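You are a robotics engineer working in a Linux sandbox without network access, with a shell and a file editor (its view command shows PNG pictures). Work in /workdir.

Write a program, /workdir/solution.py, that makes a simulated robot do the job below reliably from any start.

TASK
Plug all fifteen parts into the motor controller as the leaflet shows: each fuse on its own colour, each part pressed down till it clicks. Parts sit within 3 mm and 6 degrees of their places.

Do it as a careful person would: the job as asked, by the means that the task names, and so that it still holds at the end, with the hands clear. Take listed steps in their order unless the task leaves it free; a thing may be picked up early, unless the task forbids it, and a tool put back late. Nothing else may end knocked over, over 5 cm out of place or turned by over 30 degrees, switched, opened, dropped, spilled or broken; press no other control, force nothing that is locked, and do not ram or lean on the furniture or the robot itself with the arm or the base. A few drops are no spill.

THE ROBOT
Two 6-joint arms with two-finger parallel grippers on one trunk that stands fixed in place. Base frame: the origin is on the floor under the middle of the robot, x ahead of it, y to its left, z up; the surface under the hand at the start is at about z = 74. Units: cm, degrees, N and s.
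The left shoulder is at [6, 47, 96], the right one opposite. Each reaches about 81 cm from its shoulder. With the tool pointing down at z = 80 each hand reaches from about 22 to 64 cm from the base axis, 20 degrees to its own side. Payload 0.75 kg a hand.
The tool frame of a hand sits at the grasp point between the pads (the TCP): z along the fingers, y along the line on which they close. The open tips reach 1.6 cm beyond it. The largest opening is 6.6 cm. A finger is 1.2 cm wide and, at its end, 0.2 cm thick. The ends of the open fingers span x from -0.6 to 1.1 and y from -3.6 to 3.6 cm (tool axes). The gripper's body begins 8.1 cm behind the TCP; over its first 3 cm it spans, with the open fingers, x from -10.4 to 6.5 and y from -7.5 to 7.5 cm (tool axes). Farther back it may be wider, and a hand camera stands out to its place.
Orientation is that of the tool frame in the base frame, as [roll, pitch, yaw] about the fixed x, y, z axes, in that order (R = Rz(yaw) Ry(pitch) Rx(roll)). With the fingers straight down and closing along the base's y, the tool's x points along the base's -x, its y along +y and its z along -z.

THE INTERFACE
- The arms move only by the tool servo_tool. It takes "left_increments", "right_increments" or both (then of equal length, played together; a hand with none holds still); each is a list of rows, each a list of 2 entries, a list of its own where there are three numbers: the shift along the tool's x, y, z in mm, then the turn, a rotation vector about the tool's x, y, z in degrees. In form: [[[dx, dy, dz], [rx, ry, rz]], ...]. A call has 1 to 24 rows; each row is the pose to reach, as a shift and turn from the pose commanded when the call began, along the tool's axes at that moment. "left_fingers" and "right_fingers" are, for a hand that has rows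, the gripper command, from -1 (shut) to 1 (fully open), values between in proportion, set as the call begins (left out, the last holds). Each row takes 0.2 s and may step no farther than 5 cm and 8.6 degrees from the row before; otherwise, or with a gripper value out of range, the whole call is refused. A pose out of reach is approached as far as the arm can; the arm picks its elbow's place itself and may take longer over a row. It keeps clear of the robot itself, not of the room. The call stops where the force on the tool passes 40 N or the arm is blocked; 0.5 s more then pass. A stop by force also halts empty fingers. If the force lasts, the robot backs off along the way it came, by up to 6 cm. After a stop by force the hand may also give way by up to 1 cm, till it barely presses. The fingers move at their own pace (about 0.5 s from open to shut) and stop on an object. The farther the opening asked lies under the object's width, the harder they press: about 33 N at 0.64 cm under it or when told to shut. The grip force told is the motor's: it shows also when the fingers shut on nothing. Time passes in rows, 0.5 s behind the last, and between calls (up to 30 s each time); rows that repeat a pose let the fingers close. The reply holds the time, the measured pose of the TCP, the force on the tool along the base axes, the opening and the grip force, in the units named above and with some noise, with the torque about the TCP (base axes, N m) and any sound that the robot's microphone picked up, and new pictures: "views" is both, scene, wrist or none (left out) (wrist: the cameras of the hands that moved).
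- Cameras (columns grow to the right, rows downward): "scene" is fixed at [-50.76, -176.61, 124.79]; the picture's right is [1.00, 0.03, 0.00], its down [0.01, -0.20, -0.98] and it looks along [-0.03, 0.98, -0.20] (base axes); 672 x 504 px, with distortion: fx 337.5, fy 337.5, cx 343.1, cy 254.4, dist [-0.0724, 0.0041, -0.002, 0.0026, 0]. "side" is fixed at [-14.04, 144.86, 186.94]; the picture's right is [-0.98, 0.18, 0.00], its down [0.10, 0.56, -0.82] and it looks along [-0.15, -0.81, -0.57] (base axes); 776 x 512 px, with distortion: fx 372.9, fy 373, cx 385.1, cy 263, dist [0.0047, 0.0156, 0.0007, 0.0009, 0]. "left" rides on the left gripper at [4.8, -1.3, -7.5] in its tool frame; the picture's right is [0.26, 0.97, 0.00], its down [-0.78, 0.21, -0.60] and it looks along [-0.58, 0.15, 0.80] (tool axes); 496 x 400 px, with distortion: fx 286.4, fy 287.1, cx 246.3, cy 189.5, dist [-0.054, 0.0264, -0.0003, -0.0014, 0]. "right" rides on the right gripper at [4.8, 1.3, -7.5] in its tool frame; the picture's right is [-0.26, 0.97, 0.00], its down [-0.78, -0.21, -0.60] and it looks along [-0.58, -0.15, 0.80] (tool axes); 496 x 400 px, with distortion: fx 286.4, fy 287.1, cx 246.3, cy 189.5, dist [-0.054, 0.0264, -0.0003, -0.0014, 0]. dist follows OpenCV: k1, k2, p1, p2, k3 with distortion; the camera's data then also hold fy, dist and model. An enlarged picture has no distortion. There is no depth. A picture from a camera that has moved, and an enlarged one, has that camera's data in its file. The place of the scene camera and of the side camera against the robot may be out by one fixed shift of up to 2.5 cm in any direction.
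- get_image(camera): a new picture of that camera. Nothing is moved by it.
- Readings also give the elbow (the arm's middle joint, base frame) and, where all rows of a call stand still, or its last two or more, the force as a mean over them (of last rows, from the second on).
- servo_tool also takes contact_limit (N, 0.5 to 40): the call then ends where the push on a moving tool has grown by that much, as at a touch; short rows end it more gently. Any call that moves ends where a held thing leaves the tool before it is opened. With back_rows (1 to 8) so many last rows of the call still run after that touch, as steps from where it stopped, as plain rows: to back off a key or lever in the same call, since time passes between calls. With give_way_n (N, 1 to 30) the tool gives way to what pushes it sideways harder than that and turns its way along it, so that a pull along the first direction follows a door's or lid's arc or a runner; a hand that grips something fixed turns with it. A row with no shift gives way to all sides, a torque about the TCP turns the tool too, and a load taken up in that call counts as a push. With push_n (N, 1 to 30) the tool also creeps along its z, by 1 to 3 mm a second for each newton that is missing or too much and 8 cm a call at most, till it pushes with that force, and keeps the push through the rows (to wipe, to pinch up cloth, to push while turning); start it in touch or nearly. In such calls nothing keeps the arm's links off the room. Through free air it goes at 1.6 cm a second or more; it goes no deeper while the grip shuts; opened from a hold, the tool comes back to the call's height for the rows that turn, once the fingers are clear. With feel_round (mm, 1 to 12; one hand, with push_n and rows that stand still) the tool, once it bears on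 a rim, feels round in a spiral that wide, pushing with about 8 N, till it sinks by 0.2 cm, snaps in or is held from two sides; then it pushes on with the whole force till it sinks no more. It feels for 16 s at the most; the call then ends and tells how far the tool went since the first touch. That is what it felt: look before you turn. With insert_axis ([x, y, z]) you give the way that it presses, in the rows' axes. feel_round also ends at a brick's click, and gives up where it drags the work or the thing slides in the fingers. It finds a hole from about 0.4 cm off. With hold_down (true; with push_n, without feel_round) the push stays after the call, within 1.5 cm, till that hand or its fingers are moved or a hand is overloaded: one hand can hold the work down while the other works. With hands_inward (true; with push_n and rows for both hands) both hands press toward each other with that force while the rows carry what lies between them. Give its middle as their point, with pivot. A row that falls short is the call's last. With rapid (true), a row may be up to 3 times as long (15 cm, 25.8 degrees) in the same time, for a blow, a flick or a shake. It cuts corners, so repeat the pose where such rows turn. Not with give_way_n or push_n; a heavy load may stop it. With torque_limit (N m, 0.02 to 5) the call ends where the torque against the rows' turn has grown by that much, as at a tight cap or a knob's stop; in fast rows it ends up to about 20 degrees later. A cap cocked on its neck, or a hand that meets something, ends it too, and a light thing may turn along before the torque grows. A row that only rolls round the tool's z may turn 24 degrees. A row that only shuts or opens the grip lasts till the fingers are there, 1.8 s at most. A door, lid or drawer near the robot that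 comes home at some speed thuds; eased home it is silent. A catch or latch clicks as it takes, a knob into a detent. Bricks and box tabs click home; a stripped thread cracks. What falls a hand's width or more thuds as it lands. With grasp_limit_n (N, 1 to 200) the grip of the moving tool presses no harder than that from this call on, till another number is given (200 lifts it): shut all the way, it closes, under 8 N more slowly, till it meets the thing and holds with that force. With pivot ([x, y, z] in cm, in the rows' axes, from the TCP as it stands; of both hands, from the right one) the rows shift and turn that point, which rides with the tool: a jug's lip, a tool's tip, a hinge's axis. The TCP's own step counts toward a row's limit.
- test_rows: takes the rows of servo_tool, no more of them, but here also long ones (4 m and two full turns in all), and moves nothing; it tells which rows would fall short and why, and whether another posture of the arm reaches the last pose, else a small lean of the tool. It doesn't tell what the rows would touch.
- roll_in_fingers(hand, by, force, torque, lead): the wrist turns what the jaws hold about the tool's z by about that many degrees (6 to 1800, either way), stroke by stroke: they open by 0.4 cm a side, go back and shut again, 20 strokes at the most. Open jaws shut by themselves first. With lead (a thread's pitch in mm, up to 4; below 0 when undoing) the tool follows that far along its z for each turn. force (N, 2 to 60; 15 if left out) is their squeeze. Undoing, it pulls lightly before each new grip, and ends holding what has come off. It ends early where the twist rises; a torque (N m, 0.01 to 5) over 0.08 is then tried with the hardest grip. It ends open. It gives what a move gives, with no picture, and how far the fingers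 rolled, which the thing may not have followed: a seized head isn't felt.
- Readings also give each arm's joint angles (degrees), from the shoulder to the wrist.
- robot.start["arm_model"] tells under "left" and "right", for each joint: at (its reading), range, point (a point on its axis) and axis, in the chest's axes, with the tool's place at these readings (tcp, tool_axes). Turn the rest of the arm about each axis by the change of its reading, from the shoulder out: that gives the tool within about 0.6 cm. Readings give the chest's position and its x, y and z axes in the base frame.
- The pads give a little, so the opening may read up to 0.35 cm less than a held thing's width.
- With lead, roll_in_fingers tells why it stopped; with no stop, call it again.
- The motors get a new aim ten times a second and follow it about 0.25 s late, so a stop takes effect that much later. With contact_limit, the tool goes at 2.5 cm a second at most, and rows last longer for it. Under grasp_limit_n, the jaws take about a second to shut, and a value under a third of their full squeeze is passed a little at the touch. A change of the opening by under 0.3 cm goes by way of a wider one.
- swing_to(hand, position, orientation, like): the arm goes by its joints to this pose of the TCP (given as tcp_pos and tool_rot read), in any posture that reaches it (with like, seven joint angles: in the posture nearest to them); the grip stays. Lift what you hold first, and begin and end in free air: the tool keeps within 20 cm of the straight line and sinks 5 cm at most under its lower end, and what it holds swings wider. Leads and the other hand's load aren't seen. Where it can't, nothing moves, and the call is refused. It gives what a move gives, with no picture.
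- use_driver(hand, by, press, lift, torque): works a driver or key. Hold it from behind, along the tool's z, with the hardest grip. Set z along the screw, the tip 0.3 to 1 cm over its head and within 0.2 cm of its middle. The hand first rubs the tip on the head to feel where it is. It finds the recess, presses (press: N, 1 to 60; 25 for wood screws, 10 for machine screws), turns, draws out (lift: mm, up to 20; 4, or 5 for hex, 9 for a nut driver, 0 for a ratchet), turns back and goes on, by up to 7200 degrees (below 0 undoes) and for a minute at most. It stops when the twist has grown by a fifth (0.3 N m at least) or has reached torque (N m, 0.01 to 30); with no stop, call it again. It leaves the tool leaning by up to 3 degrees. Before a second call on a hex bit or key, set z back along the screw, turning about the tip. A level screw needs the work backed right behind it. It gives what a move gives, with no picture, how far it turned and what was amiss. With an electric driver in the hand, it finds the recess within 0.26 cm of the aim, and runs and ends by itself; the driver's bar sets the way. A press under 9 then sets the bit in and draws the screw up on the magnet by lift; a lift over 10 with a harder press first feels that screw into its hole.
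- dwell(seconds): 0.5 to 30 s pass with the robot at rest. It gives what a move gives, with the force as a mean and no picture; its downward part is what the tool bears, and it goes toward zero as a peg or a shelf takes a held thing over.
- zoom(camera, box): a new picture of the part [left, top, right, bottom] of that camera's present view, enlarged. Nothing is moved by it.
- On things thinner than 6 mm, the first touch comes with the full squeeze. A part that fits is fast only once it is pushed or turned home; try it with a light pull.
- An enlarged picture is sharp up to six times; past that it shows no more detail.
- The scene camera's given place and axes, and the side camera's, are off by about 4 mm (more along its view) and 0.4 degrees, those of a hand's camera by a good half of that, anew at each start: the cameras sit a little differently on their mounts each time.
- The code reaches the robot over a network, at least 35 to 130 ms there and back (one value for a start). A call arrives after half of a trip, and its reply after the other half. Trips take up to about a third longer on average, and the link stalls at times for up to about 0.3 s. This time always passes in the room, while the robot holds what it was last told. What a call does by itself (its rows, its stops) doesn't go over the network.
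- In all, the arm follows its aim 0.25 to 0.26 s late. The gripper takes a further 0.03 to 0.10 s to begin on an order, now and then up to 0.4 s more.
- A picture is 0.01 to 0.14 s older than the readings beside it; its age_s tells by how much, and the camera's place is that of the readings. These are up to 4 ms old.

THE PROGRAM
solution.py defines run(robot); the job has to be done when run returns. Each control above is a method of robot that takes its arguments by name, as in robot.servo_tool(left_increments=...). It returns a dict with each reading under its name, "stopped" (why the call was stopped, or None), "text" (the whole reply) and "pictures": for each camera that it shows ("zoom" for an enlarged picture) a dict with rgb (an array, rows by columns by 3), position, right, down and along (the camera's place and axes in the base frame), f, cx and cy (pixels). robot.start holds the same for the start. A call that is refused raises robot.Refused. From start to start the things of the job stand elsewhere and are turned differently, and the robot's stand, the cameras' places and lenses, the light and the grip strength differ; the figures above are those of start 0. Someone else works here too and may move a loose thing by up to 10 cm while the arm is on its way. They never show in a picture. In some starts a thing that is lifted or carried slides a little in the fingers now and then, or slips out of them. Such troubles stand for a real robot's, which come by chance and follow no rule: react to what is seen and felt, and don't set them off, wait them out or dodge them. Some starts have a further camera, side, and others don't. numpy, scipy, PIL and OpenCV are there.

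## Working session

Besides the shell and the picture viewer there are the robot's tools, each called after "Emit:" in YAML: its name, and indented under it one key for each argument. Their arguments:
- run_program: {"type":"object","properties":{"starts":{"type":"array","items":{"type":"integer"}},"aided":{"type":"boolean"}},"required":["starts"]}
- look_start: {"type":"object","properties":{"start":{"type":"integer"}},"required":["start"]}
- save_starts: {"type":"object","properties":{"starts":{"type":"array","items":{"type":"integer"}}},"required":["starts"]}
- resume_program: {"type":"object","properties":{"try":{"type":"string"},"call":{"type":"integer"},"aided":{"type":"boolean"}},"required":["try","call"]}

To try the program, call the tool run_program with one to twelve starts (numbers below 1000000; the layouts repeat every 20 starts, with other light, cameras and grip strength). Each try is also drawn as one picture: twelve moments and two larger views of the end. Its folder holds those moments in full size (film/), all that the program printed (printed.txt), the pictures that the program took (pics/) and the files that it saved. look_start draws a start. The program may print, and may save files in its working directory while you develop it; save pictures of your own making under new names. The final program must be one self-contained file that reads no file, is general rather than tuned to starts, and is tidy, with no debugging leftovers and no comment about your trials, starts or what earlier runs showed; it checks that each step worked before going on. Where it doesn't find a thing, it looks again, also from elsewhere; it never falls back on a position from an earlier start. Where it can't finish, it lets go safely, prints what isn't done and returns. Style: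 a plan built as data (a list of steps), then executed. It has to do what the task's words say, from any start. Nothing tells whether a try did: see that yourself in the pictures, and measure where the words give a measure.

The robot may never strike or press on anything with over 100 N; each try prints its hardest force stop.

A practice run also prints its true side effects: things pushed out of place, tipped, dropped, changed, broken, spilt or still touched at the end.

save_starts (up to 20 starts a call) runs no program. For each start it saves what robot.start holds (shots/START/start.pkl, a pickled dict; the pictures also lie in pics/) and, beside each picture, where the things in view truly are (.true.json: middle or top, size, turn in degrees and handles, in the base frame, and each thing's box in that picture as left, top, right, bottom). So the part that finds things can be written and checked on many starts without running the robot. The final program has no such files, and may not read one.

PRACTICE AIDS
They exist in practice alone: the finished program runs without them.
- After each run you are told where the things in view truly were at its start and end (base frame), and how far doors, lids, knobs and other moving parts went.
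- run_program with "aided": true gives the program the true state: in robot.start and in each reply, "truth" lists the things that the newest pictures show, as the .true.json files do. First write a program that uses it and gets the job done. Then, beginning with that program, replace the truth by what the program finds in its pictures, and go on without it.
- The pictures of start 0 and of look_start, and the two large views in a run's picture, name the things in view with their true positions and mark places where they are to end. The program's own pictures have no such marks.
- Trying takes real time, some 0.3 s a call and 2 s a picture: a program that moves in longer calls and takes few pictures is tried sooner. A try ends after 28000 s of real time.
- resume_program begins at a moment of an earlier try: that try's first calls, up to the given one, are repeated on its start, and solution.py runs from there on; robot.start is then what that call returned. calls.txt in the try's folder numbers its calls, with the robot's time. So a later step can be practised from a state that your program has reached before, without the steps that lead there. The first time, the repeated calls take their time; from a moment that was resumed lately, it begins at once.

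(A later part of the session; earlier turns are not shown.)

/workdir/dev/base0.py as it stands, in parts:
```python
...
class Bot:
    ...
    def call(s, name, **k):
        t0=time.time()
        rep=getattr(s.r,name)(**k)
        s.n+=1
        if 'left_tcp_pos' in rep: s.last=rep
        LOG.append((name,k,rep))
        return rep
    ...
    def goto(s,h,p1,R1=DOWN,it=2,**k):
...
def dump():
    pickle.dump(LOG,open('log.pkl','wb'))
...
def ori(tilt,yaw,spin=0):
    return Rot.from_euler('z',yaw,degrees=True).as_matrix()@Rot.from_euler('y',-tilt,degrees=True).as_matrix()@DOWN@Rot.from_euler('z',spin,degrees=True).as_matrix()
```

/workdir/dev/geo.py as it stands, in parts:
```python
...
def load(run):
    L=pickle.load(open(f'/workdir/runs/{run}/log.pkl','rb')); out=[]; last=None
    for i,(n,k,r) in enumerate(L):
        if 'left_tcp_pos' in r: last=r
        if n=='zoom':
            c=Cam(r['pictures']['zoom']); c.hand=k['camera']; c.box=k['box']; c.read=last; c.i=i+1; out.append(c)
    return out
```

View /tmp/m.png

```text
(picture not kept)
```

```bash
cd /workdir; cat > dev/armk.py <<'EOF'
import numpy as np
from scipy.spatial.transform import Rotation as Rot
def mat(R=np.eye(3),p=(0,0,0)):
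    T=np.eye(4); T[:3,:3]=R; T[:3,3]=p; return T
def read_pose(r,h): return mat(Rot.from_euler('xyz',r[h+'_tool_rot'],degrees=True).as_matrix(),r[h+'_tcp_pos'])
IDX=[0,1,3,4,5,6]
class Kin:
    def __init__(s,start,h):
        m=start['arm_model'][h]; s.at=np.radians(m['at'])[IDX]; s.P=np.array(m['point'])[IDX]+[0,0,96]; s.A=np.array(m['axis'])[IDX]; s.A/=np.linalg.norm(s.A,axis=1)[:,None]
        s.T=mat(Rot.from_matrix(np.array(m['tool_axes']).T).as_matrix(),np.array(m['tcp'])+[0,0,96])
    def fk(s,q,jac=False):
        G=np.eye(4); ax=[];pt=[]
        for a,p,d in zip(s.A,s.P,q-s.at):
            ax.append(G[:3,:3]@a); pt.append(G[:3,:3]@p+G[:3,3])
            R=Rot.from_rotvec(a*d).as_matrix(); G=G@mat(R,p-R@p)
        T=G@s.T
        if not jac: return T
        ax=np.array(ax); return T,np.vstack([np.cross(ax,T[:3,3]-np.array(pt)).T,ax.T])
    def ik(s,T,q):
        q=q.copy()
        for i in range(20):
            U,J=s.fk(q,True); e=np.r_[T[:3,3]-U[:3,3],Rot.from_matrix(T[:3,:3]@U[:3,:3].T).as_rotvec()]
            q+=np.linalg.solve(J,e)
            if abs(e).max()<1e-7: break
        return q
EOF
cat > /tmp/a.py <<'EOF'
import sys; sys.path.insert(0,'/workdir/dev')
from armk import *
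import pickle
np.set_printoptions(precision=2,suppress=True,linewidth=170)
st=pickle.load(open('shots/1/start.pkl','rb')); K=Kin(st,'left'); print(K.T, read_pose(st,'left'))
L=pickle.load(open('runs/005_start1/log.pkl','rb'))
for n,k,r in L[79:]:
    if n=='swing_to': C=mat(Rot.from_euler('xyz',k['orientation'],degrees=True).as_matrix(),k['position'])
    elif n=='servo_tool':
        d,rv=k['left_increments'][-1]; C=C@mat(Rot.from_rotvec(rv,degrees=True).as_matrix(),np.array(d)/10)
    q=np.radians(r['left_joint angles'])[IDX]; qm=K.ik(read_pose(r,'left'),q); qc=K.ik(C,q)
    T,J=K.fk(qm,True); tau=J.T@np.r_[np.array(r['left_wrist_force'])/100,r['left_wrist_torque']]
    print(np.degrees(qc[:3]),'e',np.degrees(qc-qm),'tau',tau, 'dq',np.abs(np.degrees(qm-q)).max().round(2))
EOF
python3 /tmp/a.py | awk 'NR<=44 || NR>72'
```

```text
[[ -1.    -0.    -0.02  34.33]
 [ -0.     1.    -0.02  69.56]
 [  0.02  -0.02  -1.   102.63]
 [  0.     0.     0.     1.  ]] [[ -1.    -0.    -0.02  34.35]
 [ -0.     1.    -0.02  69.55]
 [  0.02  -0.02  -1.   102.63]
 [  0.     0.     0.     1.  ]]
[46.52 54.05 52.74] e [-0.14 -0.28 -1.04 -0.08  0.21  0.15] tau [-1.47  0.37  3.49  0.32  2.88 -0.09] dq 0.08
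[46.41 54.33 52.18] e [-0.11 -0.6  -0.56 -0.27 -0.02  0.37] tau [-1.69  0.76  3.19  0.26  2.54 -0.03] dq 0.08
[46.3  54.62 51.62] e [-0.19 -0.42 -0.65 -0.34 -0.04  0.42] tau [-1.38  0.82  3.83  0.45  3.01 -0.05] dq 0.07
[46.19 54.91 51.05] e [-0.19 -0.65 -0.1  -0.55 -0.24  0.64] tau [-2.04  0.33  3.48  0.24  3.07 -0.04] dq 0.1
[46.08 55.2  50.47] e [-0.15 -0.53 -0.42 -0.4  -0.14  0.4 ] tau [-1.93  0.76  3.58  0.26  3.02 -0.06] dq 0.07
[45.97 55.5  49.88] e [-0.12 -0.64 -0.14 -0.49 -0.28  0.63] tau [-1.27 -0.11  2.52  0.24  2.42  0.01] dq 0.08
[45.86 55.81 49.28] e [-0.06 -0.57 -0.37 -0.4  -0.16  0.61] tau [-1.76  0.61  3.46  0.27  3.02 -0.07] dq 0.05
[45.75 56.12 48.67] e [-0.12 -0.71 -0.18 -0.33 -0.1   0.55] tau [-2.13 -0.5   2.92  0.04  3.07 -0.06] dq 0.09
[45.65 56.43 48.05] e [-0.01 -1.09  0.37 -0.55 -0.26  0.78] tau [-2.09  0.64  3.57  0.23  3.19 -0.05] dq 0.12
[45.75 56.12 48.67] e [ 0.11 -1.34  0.81 -0.73 -0.3   1.01] tau [-0.24 -1.88 -1.32 -0.24 -0.32  0.07] dq 0.05
[45.86 55.81 49.28] e [ 0.23 -1.47  0.26 -0.48 -0.3   0.38] tau [ 0.74 -0.58 -1.3  -0.04 -1.    0.05] dq 0.12
[45.97 55.5  49.88] e [ 0.2  -1.83  0.58 -0.59 -0.55  0.42] tau [ 1.13 -1.25 -2.73 -0.27 -1.95  0.05] dq 0.15
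[46.08 55.2  50.47] e [ 0.21 -2.01  0.18 -0.42 -0.34  0.17] tau [ 1.55 -0.26 -2.85 -0.14 -2.53  0.06] dq 0.07
[46.19 54.91 51.05] e [ 0.15 -2.22  0.49 -0.54 -0.32  0.4 ] tau [ 2.01  0.14 -3.01 -0.14 -3.01  0.02] dq 0.16
[46.3  54.62 51.62] e [ 0.11 -2.41 -0.12 -0.44 -0.32  0.2 ] tau [ 1.9   1.55 -2.48  0.01 -3.05  0.03] dq 0.14
[46.41 54.33 52.18] e [ 0.11 -2.56  0.08 -0.43 -0.45  0.23] tau [ 2.89  1.52 -3.34  0.06 -3.87  0.07] dq 0.1
[46.52 54.05 52.74] e [ 0.15 -2.44 -0.13 -0.45 -0.26  0.22] tau [ 2.22  1.37 -3.32 -0.1  -3.61  0.08] dq 0.1
[46.63 53.78 53.28] e [ 0.26 -2.7   0.42 -0.67 -0.4   0.59] tau [ 2.35  1.1  -3.43 -0.13 -3.63  0.03] dq 0.09
[46.74 53.5  53.82] e [ 0.17 -2.39 -0.15 -0.44 -0.36  0.25] tau [ 2.6   1.87 -3.21 -0.01 -3.76  0.06] dq 0.07
[46.85 53.23 54.35] e [ 0.12 -2.26 -0.38 -0.25 -0.28  0.02] tau [ 2.41  1.02 -3.76 -0.14 -3.8   0.09] dq 0.13
[46.96 52.97 54.87] e [ 0.16 -2.19 -0.49 -0.26 -0.2  -0.04] tau [ 2.05  0.73 -3.91 -0.27 -3.71  0.07] dq 0.12
[47.07 52.7  55.39] e [ 0.12 -2.34 -0.33 -0.39 -0.26  0.03] tau [ 2.56  1.24 -3.56 -0.12 -3.66  0.05] dq 0.12
[47.19 52.44 55.9 ] e [ 0.16 -2.36 -0.22 -0.47 -0.3   0.15] tau [ 2.41  1.93 -2.96 -0.03 -3.42  0.04] dq 0.1
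[47.3  52.19 56.4 ] e [ 0.12 -2.3  -0.26 -0.35 -0.31  0.05] tau [ 2.43  1.16 -3.58 -0.14 -3.64  0.05] dq 0.11
[47.41 51.93 56.9 ] e [ 0.19 -2.45 -0.08 -0.41 -0.28  0.16] tau [ 2.36  1.46 -3.44 -0.13 -3.6   0.05] dq 0.09
[47.3  52.19 56.4 ] e [ 0.07 -2.18 -0.53 -0.24 -0.23 -0.14] tau [ 1.45  3.3  -0.31  0.27 -1.72 -0.  ] dq 0.05
[47.19 52.44 55.9 ] e [-0.05 -1.95 -0.55 -0.3  -0.2   0.06] tau [ 0.87  2.94  1.62  0.43 -0.07 -0.09] dq 0.11
[47.07 52.7  55.39] e [-0.17 -1.67 -0.58 -0.3  -0.11  0.1 ] tau [ 0.09  3.07  2.56  0.58  0.64 -0.06] dq 0.07
[46.96 52.97 54.87] e [-0.2  -1.55 -0.19 -0.44 -0.29  0.29] tau [ 0.01  2.07  2.5   0.47  1.08 -0.07] dq 0.14
[46.85 53.23 54.35] e [-0.12 -1.23 -0.5  -0.4  -0.09  0.25] tau [-0.57  1.36  2.46  0.32  1.47 -0.08] dq 0.12
[46.74 53.5  53.82] e [-0.21 -1.   -0.66 -0.22 -0.01  0.03] tau [-1.3   1.46  2.96  0.31  1.92 -0.07] dq 0.1
[46.63 53.78 53.28] e [-0.17 -0.75 -0.69 -0.14 -0.01 -0.05] tau [-1.26  0.45  2.81  0.24  2.23 -0.06] dq 0.03
[46.52 54.05 52.74] e [-0.25 -0.44 -1.02 -0.04  0.1  -0.25] tau [-1.74  0.17  2.86  0.17  2.46 -0.05] dq 0.16
[46.41 53.76 53.31] e [-0.14 -0.78 -0.3  -0.36 -0.29  0.17] tau [ 0.39 -0.48  0.15  0.08  0.33  0.02] dq 0.06
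[46.31 53.47 53.88] e [-0.15 -1.18  0.45 -0.54 -0.62  0.39] tau [-0.27  0.06  0.83  0.07  0.81 -0.02] dq 0.17
[46.2  53.19 54.44] e [-0.11 -1.32  0.12 -0.51 -0.31  0.39] tau [ 1.43 -1.19 -2.36 -0.17 -1.51  0.06] dq 0.07
[46.09 52.91 54.99] e [-0.1  -1.59  0.33 -0.46 -0.29  0.4 ] tau [ 1.22 -1.1  -2.34 -0.14 -1.52  0.09] dq 0.07
[46.52 53.93 52.68] e [-0.25 -2.65  0.06 -0.28 -0.28  0.02] tau [ 1.87  2.89 -1.75  0.07 -3.07 -0.05] dq 0.07
[46.52 53.81 52.62] e [-0.25 -2.78  0.08 -0.21 -0.2  -0.08] tau [ 1.8   3.08 -0.83  0.18 -2.43 -0.08] dq 0.06
[46.52 53.69 52.55] e [-0.23 -2.48 -0.07 -0.15 -0.08 -0.18] tau [ 2.5   1.74 -3.13 -0.15 -3.95 -0.03] dq 0.08
[46.52 53.57 52.49] e [-0.21 -2.51 -0.25 -0.26  0.03  0.03] tau [ 1.57  2.88 -0.74  0.18 -2.31 -0.06] dq 0.13
[46.52 53.46 52.42] e [-0.22 -2.49 -0.09 -0.33 -0.18  0.08] tau [ 1.66  2.48 -1.29  0.07 -2.63 -0.05] dq 0.09
[46.52 53.34 52.35] e [-0.22 -2.41 -0.38 -0.14  0.1  -0.15] tau [ 1.43  3.08 -1.19  0.08 -2.74 -0.05] dq 0.12
[46.52 53.22 52.27] e [-0.21 -2.47 -0.35 -0.2   0.   -0.12] tau [ 1.05  2.87 -0.83  0.1  -2.3  -0.01] dq 0.03
[46.52 53.11 52.2 ] e [-0.19 -2.47 -0.3  -0.23 -0.03 -0.06] tau [ 1.51  2.3  -1.43  0.07 -2.66 -0.  ] dq 0.11
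[46.52 53.22 52.27] e [-0.17 -2.25 -0.35 -0.39 -0.04  0.14] tau [ 1.64  2.18 -1.51  0.1  -2.55  0.  ] dq 0.15
[46.52 53.34 52.35] e [-0.21 -2.01 -0.48 -0.32 -0.11  0.12] tau [ 1.58  1.54 -1.84  0.04 -2.45  0.01] dq 0.16
[46.52 53.46 52.42] e [-0.2  -1.93 -0.27 -0.48 -0.35  0.24] tau [ 1.49  1.05 -2.15 -0.02 -2.39  0.04] dq 0.05
[46.52 53.57 52.49] e [-0.21 -1.75 -0.56 -0.3  -0.24  0.06] tau [ 2.74 -0.25 -3.79 -0.18 -3.39  0.07] dq 0.15
[46.52 53.69 52.55] e [-0.18 -1.56 -0.59 -0.31 -0.24  0.02] tau [ 2.03 -0.16 -2.61 -0.07 -2.31  0.04] dq 0.16
[46.52 53.81 52.62] e [-0.17 -1.45 -0.74 -0.29 -0.21 -0.02] tau [ 1.9   0.19 -2.99 -0.12 -2.77  0.07] dq 0.06
[46.52 53.93 52.68] e [-0.16 -1.3  -0.72 -0.34 -0.16  0.04] tau [ 0.88  0.73 -0.48  0.19 -0.66  0.07] dq 0.08
[46.52 54.05 52.74] e [-0.16 -1.25 -0.54 -0.36 -0.3   0.17] tau [0.1  0.24 0.26 0.13 0.28 0.05] dq 0.1
[46.52 54.18 52.79] e [-0.13 -1.09 -0.5  -0.4  -0.33  0.17] tau [0.15 0.22 0.39 0.22 0.4  0.07] dq 0.06
[46.52 54.3  52.85] e [-0.15 -1.01 -0.31 -0.46 -0.47  0.25] tau [-0.86 -0.84  0.67  0.05  1.22  0.07] dq 0.14
[46.52 54.43 52.9 ] e [-0.13 -0.8  -0.44 -0.34 -0.3   0.08] tau [-0.08 -0.84 -0.98 -0.14 -0.3   0.07] dq 0.06
[46.52 54.55 52.95] e [-0.14 -0.69 -0.56 -0.26 -0.17  0.02] tau [ 1.27 -1.2  -1.56 -0.   -0.84  0.07] dq 0.09
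[46.52 54.68 53.  ] e [-0.15 -0.62 -0.38 -0.38 -0.42  0.15] tau [-0.88 -0.83  1.12  0.12  1.55  0.05] dq 0.12
[46.52 54.81 53.05] e [-0.13 -0.44 -0.46 -0.33 -0.17  0.03] tau [ 0.13 -2.15 -1.66 -0.3  -0.35  0.04] dq 0.1
[46.52 54.94 53.09] e [-0.14 -0.31 -0.56 -0.23 -0.13 -0.1 ] tau [ 0.57 -2.24 -1.62 -0.22 -0.34  0.07] dq 0.07
[46.52 55.07 53.13] e [-0.16 -0.39 -0.56 -0.24 -0.24 -0.07] tau [-0.76 -1.48  0.77 -0.01  1.48  0.01] dq 0.13
[46.52 54.94 53.09] e [-0.15 -0.53 -0.61 -0.12 -0.1  -0.24] tau [-0.39 -1.12  0.36 -0.02  0.87  0.02] dq 0.13
[46.52 54.81 53.05] e [-0.11 -0.65 -0.65 -0.18  0.08 -0.19] tau [-0.25 -0.48  0.48 -0.05  0.55 -0.06] dq 0.04
[46.52 54.68 53.  ] e [-0.11 -0.8  -0.68 -0.17  0.11 -0.14] tau [-0.4   0.15  0.82  0.05  0.53 -0.02] dq 0.04
[46.52 54.55 52.95] e [-0.11 -0.99 -0.63 -0.25 -0.01 -0.01] tau [-1.02  1.09  2.31  0.25  1.49 -0.03] dq 0.07
[46.52 54.43 52.9 ] e [-0.13 -1.13 -0.68 -0.11  0.09 -0.14] tau [-0.49  1.06  1.27  0.12  0.56 -0.06] dq 0.12
[46.52 54.3  52.85] e [-0.13 -1.31 -0.58 -0.14  0.01 -0.16] tau [ 0.49  1.74  1.57  0.36  0.34 -0.07] dq 0.17
[46.52 54.18 52.79] e [-0.12 -1.42 -0.42 -0.23 -0.17  0.01] tau [-0.68  1.96  2.62  0.41  1.37 -0.02] dq 0.1
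[46.52 54.05 52.74] e [-0.12 -1.54 -0.48 -0.13 -0.05 -0.15] tau [-0.12  1.99  2.25  0.39  0.96 -0.04] dq 0.13
[46.52 54.05 52.74] e [-0.08 -1.48 -0.34 -0.27 -0.13 -0.  ] tau [ 0.93  0.27 -0.94  0.   -1.06  0.03] dq 0.12
[46.52 54.05 52.74] e [-0.05 -1.34 -0.57 -0.15  0.08 -0.1 ] tau [ 0.67  0.57 -0.59  0.08 -0.87  0.05] dq 0.15
[46.52 54.05 52.74] e [-0.06 -1.31 -0.5  -0.18 -0.06 -0.12] tau [ 1.21  0.72 -0.17  0.14 -0.63 -0.05] dq 0.1
```

```bash
cd /workdir; cat dev/base0.py dev/armk.py - > solution.py <<'EOF'
def run(robot):
    np.set_printoptions(precision=2,suppress=True,linewidth=170)
    b=Bot(robot); h='left'; K=Kin(robot.start,h)
    b.goto(h,[38,35,100],it=1)
    b.goto(h,[58,6,87],ori(42,-20),it=1)
    C=[mat(ori(42,-20),[60,5,86])]
    rot=Rot.from_matrix(C[0][:3,:3]).as_euler('xyz',degrees=True)
    rep=b.call('swing_to',hand=h,position=[60,5,86],orientation=list(map(float,rot)))
    q0=K.ik(C[0],np.radians(rep[h+'_joint angles'])[IDX])
    def send(qs):
        rows=[]
        for q in qs:
            T=K.fk(q); D=np.linalg.inv(C[0])@T
            rows.append([list(map(float,D[:3,3]*10)),list(map(float,Rot.from_matrix(D[:3,:3]).as_rotvec(degrees=True)))])
        C[0]=T
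        return b.call('servo_tool',**{h+'_increments':rows})
    def dith(q,amp,n=10,hold=2):
        return [q+np.radians(amp)*(1-i/n)*(-1)**i for i in range(n) for _ in range(hold)]+[q]*2
    r=send(dith(q0,np.array([.5,1.6,1.2,.6,.6,.6])))
    J=K.fk(q0,True)[1]
    for j,st in ((0,.05),(1,.2),(2,.15),(3,.1),(4,.1)):
        q=q0.copy(); p0=np.array(b.last[h+'_tcp_pos']); out=[]; off=[]
        for sg,n in ((1,10),(-1,20),(1,10)):
            for i in range(n):
                q[j]+=np.radians(st*sg); r=send([q])
                d=np.array(r[h+'_tcp_pos'])-p0; a=d@J[:3,j]/(J[:3,j]@J[:3,j])
                out.append(np.degrees(a)); off.append(np.linalg.norm(d-a*J[:3,j]))
        print('joint',j,'step',st,'lever',np.linalg.norm(J[:3,j])); print(np.array(out)); print(np.array(off))
        r=send(dith(q0,np.array([.5,1.6,1.2,.6,.6,.6])))
    rng=np.random.default_rng(0)
    for amp,n,hold in (([.5,1.6,1.2,.6,.6,.6],10,2),([.5,1.6,1.2,.6,.6,.6],20,1),([1,2.5,2,1,1,1],20,1)):
        E=[]
        for i in range(10):
            T=mat(ori(42,-20),np.array([60,5,86])+rng.uniform(-.5,.5,3))
            r=send(dith(K.ik(T,q0),np.array(amp),n,hold)); E.append(np.r_[r[h+'_tcp_pos']-T[:3,3],r[h+'_wrist_force']])
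        print(amp,n,hold,np.mean(E,0),np.std(E,0))
    dump()
EOF
```

```text
(no output)
```

Emit:
run_program:
  starts: [1]

```text
start 1: the program crashed; ended at 8 s after 4 calls; force stops 0; side effects: none; picture: runs/006_start1/film.png
truly, at the start (base frame, cm): processor module middle [49.0, -24.3, 76.1], turned -90.0 degrees; display module middle [63.0, 24.5, 76.2], turned -90.0 degrees; terminal plug middle [63.0, -17.3, 76.5], turned -90.0 degrees; terminal plug middle [63.0, -22.6, 76.5], turned -90.0 degrees; terminal plug middle [63.0, -27.9, 76.5], turned -90.0 degrees; plug-in relay middle [49.0, 25.0, 77.3], turned -90.0 degrees; plug-in relay middle [49.0, 17.5, 77.3], turned -90.0 degrees; encoder knob middle [63.0, 17.0, 76.8], turned -90.0 degrees; encoder knob middle [49.0, -17.3, 76.8], turned -90.0 degrees; cup carrier middle [52.5, 59.5, 76.9], turned -90.0 degrees; red patch lead middle [44.8, -58.8, 74.3]; cup practice board middle [56.0, 61.0, 75.5], turned -90.0 degrees; red patch plug middle [54.9, -63.3, 74.6], turned -90.0 degrees; small black lid middle [47.5, 44.7, 75.8], turned -90.0 degrees; carrier handle middle [66.5, 59.5, 81.1], turned -90.0 degrees; red patch plug middle [54.9, -54.3, 74.6], turned -90.0 degrees
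truly, at the end (base frame, cm): processor module middle [49.0, -24.3, 76.1], turned -90.0 degrees; display module middle [63.0, 24.5, 76.2], turned -90.0 degrees; terminal plug middle [63.0, -17.3, 76.5], turned -90.0 degrees; terminal plug middle [63.0, -22.6, 76.5], turned -90.0 degrees; terminal plug middle [63.0, -27.9, 76.5], turned -90.0 degrees; plug-in relay middle [49.0, 25.0, 77.3], turned -90.0 degrees; plug-in relay middle [49.0, 17.5, 77.3], turned -90.0 degrees; encoder knob middle [63.0, 17.0, 76.8], turned -90.0 degrees; encoder knob middle [49.0, -17.3, 76.8], turned -90.0 degrees; controller main board middle [55.0, -0.5, 76.7], turned -90.0 degrees; controller kit board middle [56.0, -0.5, 75.0], turned -90.0 degrees; controller leaflet middle [82.8, 4.9, 87.3], turned -90.0 degrees; small black lid middle [58.5, 35.6, 75.8], turned -90.0 degrees; small black lid middle [46.8, 35.4, 75.8], turned -90.0 degrees; red patch lead middle [44.8, -58.8, 74.3]; red patch plug middle [54.9, -63.3, 74.6], turned -90.0 degrees
1  left t 3.4 [37.96, 35.15, 99.78] [179.3, -0.3, 180.0] F [-4.3, 1.6, -0.3] op 6.59 0.0  
2  left t 7.0 [58.08, 6.23, 86.95] [179.2, 42.1, 159.5] F [-3.8, 4.3, 3.0] op 6.59 0.1  
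Traceback (most recent call last):
  File "solution.py", line 84, in run
    r=send(dith(q0,np.array([.5,1.6,1.2,.6,.6,.6])))
  File "solution.py", line 81, in send
    return b.call('servo_tool',**{h+'_increments':rows})
           ~~~~~~^^^^^^^^^^^^^^^^^^^^^^^^^^^^^^^^^^^^^^^
  File "solution.py", line 10, in call
    rep=getattr(s.r,name)(**k)
Refused: row 3 steps farther than a row can; nothing moved
```

```bash
cd /workdir; cat $(ls -d runs/* | tail -1)/printed.txt
```

```text
1  left t 3.4 [37.96, 35.15, 99.78] [179.3, -0.3, 180.0] F [-4.3, 1.6, -0.3] op 6.59 0.0  
2  left t 7.0 [58.08, 6.23, 86.95] [179.2, 42.1, 159.5] F [-3.8, 4.3, 3.0] op 6.59 0.1  
Traceback (most recent call last):
  File "solution.py", line 84, in run
    r=send(dith(q0,np.array([.5,1.6,1.2,.6,.6,.6])))
  File "solution.py", line 81, in send
    return b.call('servo_tool',**{h+'_increments':rows})
           ~~~~~~^^^^^^^^^^^^^^^^^^^^^^^^^^^^^^^^^^^^^^^
  File "solution.py", line 10, in call
    rep=getattr(s.r,name)(**k)
Refused: row 3 steps farther than a row can; nothing moved
```

```bash
cd /workdir; sed -i 's/\[.5,1.6,1.2,.6,.6,.6\]/[.5,1.6,-1.2,.6,-.6,.6]/g; s/\[1,2.5,2,1,1,1\]/[.8,2.2,-2,1,-1,1]/' solution.py
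```

```text
(no output)
```

Emit:
run_program:
  starts: [1]

```text
start 1: the program ran to its end; ended at 342 s after 239 calls; force stops 0; side effects: none; picture: runs/007_start1/film.png
truly, at the start (base frame, cm): processor module middle [49.0, -24.3, 76.1], turned -90.0 degrees; display module middle [63.0, 24.5, 76.2], turned -90.0 degrees; terminal plug middle [63.0, -17.3, 76.5], turned -90.0 degrees; terminal plug middle [63.0, -22.6, 76.5], turned -90.0 degrees; terminal plug middle [63.0, -27.9, 76.5], turned -90.0 degrees; plug-in relay middle [49.0, 25.0, 77.3], turned -90.0 degrees; plug-in relay middle [49.0, 17.5, 77.3], turned -90.0 degrees; encoder knob middle [63.0, 17.0, 76.8], turned -90.0 degrees; encoder knob middle [49.0, -17.3, 76.8], turned -90.0 degrees; cup carrier middle [52.5, 59.5, 76.9], turned -90.0 degrees; red patch lead middle [44.8, -58.8, 74.3]; cup practice board middle [56.0, 61.0, 75.5], turned -90.0 degrees; red patch plug middle [54.9, -63.3, 74.6], turned -90.0 degrees; small black lid middle [47.5, 44.7, 75.8], turned -90.0 degrees; carrier handle middle [66.5, 59.5, 81.1], turned -90.0 degrees; red patch plug middle [54.9, -54.3, 74.6], turned -90.0 degrees
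truly, at the end (base frame, cm): processor module middle [49.0, -24.3, 76.1], turned -90.0 degrees; display module middle [63.0, 24.5, 76.2], turned -90.0 degrees; terminal plug middle [63.0, -17.3, 76.5], turned -90.0 degrees; terminal plug middle [63.0, -22.6, 76.5], turned -90.0 degrees; terminal plug middle [63.0, -27.9, 76.5], turned -90.0 degrees; plug-in relay middle [49.0, 25.0, 77.3], turned -90.0 degrees; plug-in relay middle [49.0, 17.5, 77.3], turned -90.0 degrees; encoder knob middle [49.0, -17.3, 76.8], turned -90.0 degrees; controller main board middle [55.0, -0.5, 76.7], turned -90.0 degrees; controller kit board middle [56.0, -0.5, 75.0], turned -90.0 degrees; controller leaflet middle [82.8, 4.9, 87.3], turned -90.0 degrees; small black lid middle [58.5, 35.6, 75.8], turned -90.0 degrees; small black lid middle [46.8, 35.4, 75.8], turned -90.0 degrees; red patch lead middle [44.8, -58.8, 74.3]; red patch plug middle [54.9, -63.3, 74.6], turned -90.0 degrees; small black lid middle [59.0, 45.0, 75.8], turned -90.0 degrees
.37 -0.37 -0.32 -0.16 -0.14]
[0.01 0.04 0.05 0.21 0.31 0.4  0.4  0.41 0.41 0.39 0.39 0.38 0.39 0.42 0.37 0.36 0.32 0.3  0.29 0.3  0.29 0.29 0.18 0.16 0.16 0.15 0.14 0.14 0.2  0.29 0.29 0.26 0.26
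 0.27 0.27 0.29 0.3  0.32 0.35 0.34]
joint 1 step 0.2 lever 68.95516436132635
[-0.06  0.07  0.12  0.11  0.09  0.1   0.06  0.37  0.37  0.7   0.68  0.69  0.59  0.5   0.5   0.47  0.6   0.59  0.59  0.47  0.39  0.38 -0.06 -0.27 -0.35 -0.6  -0.92 -0.94
 -1.37 -1.39 -1.42 -1.38 -1.41 -1.43 -1.4  -1.43 -1.43 -1.39 -1.41 -1.48]
[0.13 0.19 0.12 0.1  0.08 0.08 0.11 0.12 0.11 0.18 0.21 0.21 0.18 0.16 0.16 0.22 0.07 0.12 0.16 0.11 0.13 0.12 0.16 0.17 0.13 0.14 0.14 0.13 0.13 0.12 0.12 0.12 0.17
 0.19 0.22 0.18 0.19 0.24 0.25 0.23]
joint 2 step 0.15 lever 47.438581742056144
[ 0.13  0.08  0.12  0.43  0.53  0.53  0.92  0.99  1.    1.    0.99  1.04  0.96  0.95  0.68  0.66  0.39  0.44  0.38  0.12  0.04  0.01  0.   -0.08 -0.11 -0.58 -0.67 -0.66
 -0.81 -1.04 -1.07 -1.11 -1.12 -0.96 -0.95 -0.68 -0.54 -0.52 -0.3  -0.06]
[0.06 0.02 0.03 0.04 0.06 0.07 0.09 0.15 0.16 0.15 0.13 0.15 0.14 0.14 0.12 0.12 0.1  0.12 0.11 0.11 0.11 0.11 0.11 0.1  0.1  0.11 0.12 0.1  0.1  0.1  0.11 0.1  0.08
 0.11 0.12 0.13 0.13 0.14 0.17 0.15]
joint 3 step 0.1 lever 11.555093635485488
[-0.05 -0.12 -0.57 -0.5  -0.52 -0.48 -0.47 -0.49  0.29  0.22  0.2  -0.25 -0.32 -0.46 -0.46 -0.8  -0.88 -0.98 -1.41 -1.46 -1.45 -1.48 -2.18 -2.61 -2.63 -2.76 -2.83 -2.45
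 -2.4  -2.35 -2.35 -2.33 -2.33 -2.33 -2.33 -2.33 -1.45 -1.45 -1.45 -1.43]
[0.02 0.04 0.2  0.23 0.23 0.25 0.27 0.29 0.38 0.39 0.4  0.46 0.47 0.48 0.48 0.48 0.49 0.47 0.47 0.48 0.49 0.49 0.47 0.63 0.64 0.68 0.72 0.57 0.54 0.53 0.52 0.51 0.51
 0.53 0.53 0.51 0.47 0.49 0.55 0.56]
joint 4 step 0.1 lever 19.968497986714667
[-0.03 -0.03 -0.03  0.09  0.13  0.85  1.18  1.29  1.35  1.35  1.49  1.47  1.43  1.13  1.06  1.04  0.35 -0.18 -0.16 -0.2  -0.18 -0.75 -0.76 -0.72 -0.71 -0.69 -0.69 -0.86
 -1.05 -1.03 -0.78 -0.31 -0.29 -0.16 -0.18 -0.2  -0.22 -0.2   0.1   0.06]
[0.03 0.03 0.03 0.04 0.04 0.24 0.21 0.15 0.16 0.16 0.15 0.14 0.14 0.08 0.07 0.06 0.1  0.04 0.02 0.02 0.03 0.15 0.16 0.16 0.16 0.15 0.15 0.06 0.08 0.08 0.09 0.14 0.14
 0.17 0.16 0.15 0.14 0.13 0.09 0.08]
[0.5, 1.6, -1.2, 0.6, -0.6, 0.6] 10 2 [-0.34  0.31 -2.1   6.25 -5.87 -1.86] [0.08 0.1  0.25 5.42 5.55 1.07]
[0.5, 1.6, -1.2, 0.6, -0.6, 0.6] 20 1 [-0.32  0.34 -1.87 -1.14  0.75 -1.08] [0.03 0.07 0.15 4.22 3.93 1.11]
[0.8, 2.2, -2, 1, -1, 1] 20 1 [-0.33  0.32 -1.96  3.11 -3.1  -1.46] [0.08 0.06 0.26 5.33 5.31 1.44]
```

```bash
cd /workdir; cat $(ls -d runs/* | tail -1)/printed.txt
```

```text
1  left t 3.4 [37.96, 35.15, 99.78] [179.3, -0.3, 180.0] F [-4.3, 1.6, -0.3] op 6.59 0.0  
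2  left t 7.0 [57.92, 6.36, 86.83] [178.9, 41.7, 159.6] F [-10.1, 10.4, 2.8] op 6.59 0.1  
joint 0 step 0.05 lever 68.41052550594827
[ 0.   -0.02 -0.01 -0.02  0.05  0.28  0.29  0.29  0.3   0.32  0.32  0.34  0.35  0.37  0.37  0.37  0.3   0.2   0.19  0.14  0.14  0.11 -0.03 -0.09 -0.09 -0.13 -0.2  -0.25
 -0.35 -0.45 -0.45 -0.36 -0.36 -0.37 -0.37 -0.37 -0.37 -0.32 -0.16 -0.14]
[0.01 0.04 0.05 0.21 0.31 0.4  0.4  0.41 0.41 0.39 0.39 0.38 0.39 0.42 0.37 0.36 0.32 0.3  0.29 0.3  0.29 0.29 0.18 0.16 0.16 0.15 0.14 0.14 0.2  0.29 0.29 0.26 0.26
 0.27 0.27 0.29 0.3  0.32 0.35 0.34]
joint 1 step 0.2 lever 68.95516436132635
[-0.06  0.07  0.12  0.11  0.09  0.1   0.06  0.37  0.37  0.7   0.68  0.69  0.59  0.5   0.5   0.47  0.6   0.59  0.59  0.47  0.39  0.38 -0.06 -0.27 -0.35 -0.6  -0.92 -0.94
 -1.37 -1.39 -1.42 -1.38 -1.41 -1.43 -1.4  -1.43 -1.43 -1.39 -1.41 -1.48]
[0.13 0.19 0.12 0.1  0.08 0.08 0.11 0.12 0.11 0.18 0.21 0.21 0.18 0.16 0.16 0.22 0.07 0.12 0.16 0.11 0.13 0.12 0.16 0.17 0.13 0.14 0.14 0.13 0.13 0.12 0.12 0.12 0.17
 0.19 0.22 0.18 0.19 0.24 0.25 0.23]
joint 2 step 0.15 lever 47.438581742056144
[ 0.13  0.08  0.12  0.43  0.53  0.53  0.92  0.99  1.    1.    0.99  1.04  0.96  0.95  0.68  0.66  0.39  0.44  0.38  0.12  0.04  0.01  0.   -0.08 -0.11 -0.58 -0.67 -0.66
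 -0.81 -1.04 -1.07 -1.11 -1.12 -0.96 -0.95 -0.68 -0.54 -0.52 -0.3  -0.06]
[0.06 0.02 0.03 0.04 0.06 0.07 0.09 0.15 0.16 0.15 0.13 0.15 0.14 0.14 0.12 0.12 0.1  0.12 0.11 0.11 0.11 0.11 0.11 0.1  0.1  0.11 0.12 0.1  0.1  0.1  0.11 0.1  0.08
 0.11 0.12 0.13 0.13 0.14 0.17 0.15]
joint 3 step 0.1 lever 11.555093635485488
[-0.05 -0.12 -0.57 -0.5  -0.52 -0.48 -0.47 -0.49  0.29  0.22  0.2  -0.25 -0.32 -0.46 -0.46 -0.8  -0.88 -0.98 -1.41 -1.46 -1.45 -1.48 -2.18 -2.61 -2.63 -2.76 -2.83 -2.45
 -2.4  -2.35 -2.35 -2.33 -2.33 -2.33 -2.33 -2.33 -1.45 -1.45 -1.45 -1.43]
[0.02 0.04 0.2  0.23 0.23 0.25 0.27 0.29 0.38 0.39 0.4  0.46 0.47 0.48 0.48 0.48 0.49 0.47 0.47 0.48 0.49 0.49 0.47 0.63 0.64 0.68 0.72 0.57 0.54 0.53 0.52 0.51 0.51
 0.53 0.53 0.51 0.47 0.49 0.55 0.56]
joint 4 step 0.1 lever 19.968497986714667
[-0.03 -0.03 -0.03  0.09  0.13  0.85  1.18  1.29  1.35  1.35  1.49  1.47  1.43  1.13  1.06  1.04  0.35 -0.18 -0.16 -0.2  -0.18 -0.75 -0.76 -0.72 -0.71 -0.69 -0.69 -0.86
 -1.05 -1.03 -0.78 -0.31 -0.29 -0.16 -0.18 -0.2  -0.22 -0.2   0.1   0.06]
[0.03 0.03 0.03 0.04 0.04 0.24 0.21 0.15 0.16 0.16 0.15 0.14 0.14 0.08 0.07 0.06 0.1  0.04 0.02 0.02 0.03 0.15 0.16 0.16 0.16 0.15 0.15 0.06 0.08 0.08 0.09 0.14 0.14
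 0.17 0.16 0.15 0.14 0.13 0.09 0.08]
[0.5, 1.6, -1.2, 0.6, -0.6, 0.6] 10 2 [-0.34  0.31 -2.1   6.25 -5.87 -1.86] [0.08 0.1  0.25 5.42 5.55 1.07]
[0.5, 1.6, -1.2, 0.6, -0.6, 0.6] 20 1 [-0.32  0.34 -1.87 -1.14  0.75 -1.08] [0.03 0.07 0.15 4.22 3.93 1.11]
[0.8, 2.2, -2, 1, -1, 1] 20 1 [-0.33  0.32 -1.96  3.11 -3.1  -1.46] [0.08 0.06 0.26 5.33 5.31 1.44]
```

```bash
cd /workdir/runs; for d in 003* 004* 005* 007*; do echo $d; stat -c '%w %y %n' $d $d/solution.py $d/log.pkl $d/film.png | cut -c12-19,47-55,72-; done
```

```text
003_start0
14:15:56 14:16:28 003_start0
14:15:56 14:15:56 003_start0/solution.py
14:16:21 14:16:21 003_start0/log.pkl
14:16:28 00:00:00 003_start0/film.png
004_start1
14:21:36 14:22:47 004_start1
14:21:36 14:21:36 004_start1/solution.py
14:22:40 14:22:40 004_start1/log.pkl
14:22:47 00:00:00 004_start1/film.png
005_start1
14:30:15 14:34:21 005_start1
14:30:15 14:30:15 005_start1/solution.py
14:34:07 14:34:07 005_start1/log.pkl
14:34:21 00:00:00 005_start1/film.png
007_start1
14:46:05 14:51:16 007_start1
14:46:05 14:46:05 007_start1/solution.py
14:50:54 14:50:54 007_start1/log.pkl
14:51:16 00:00:00 007_start1/film.png
```

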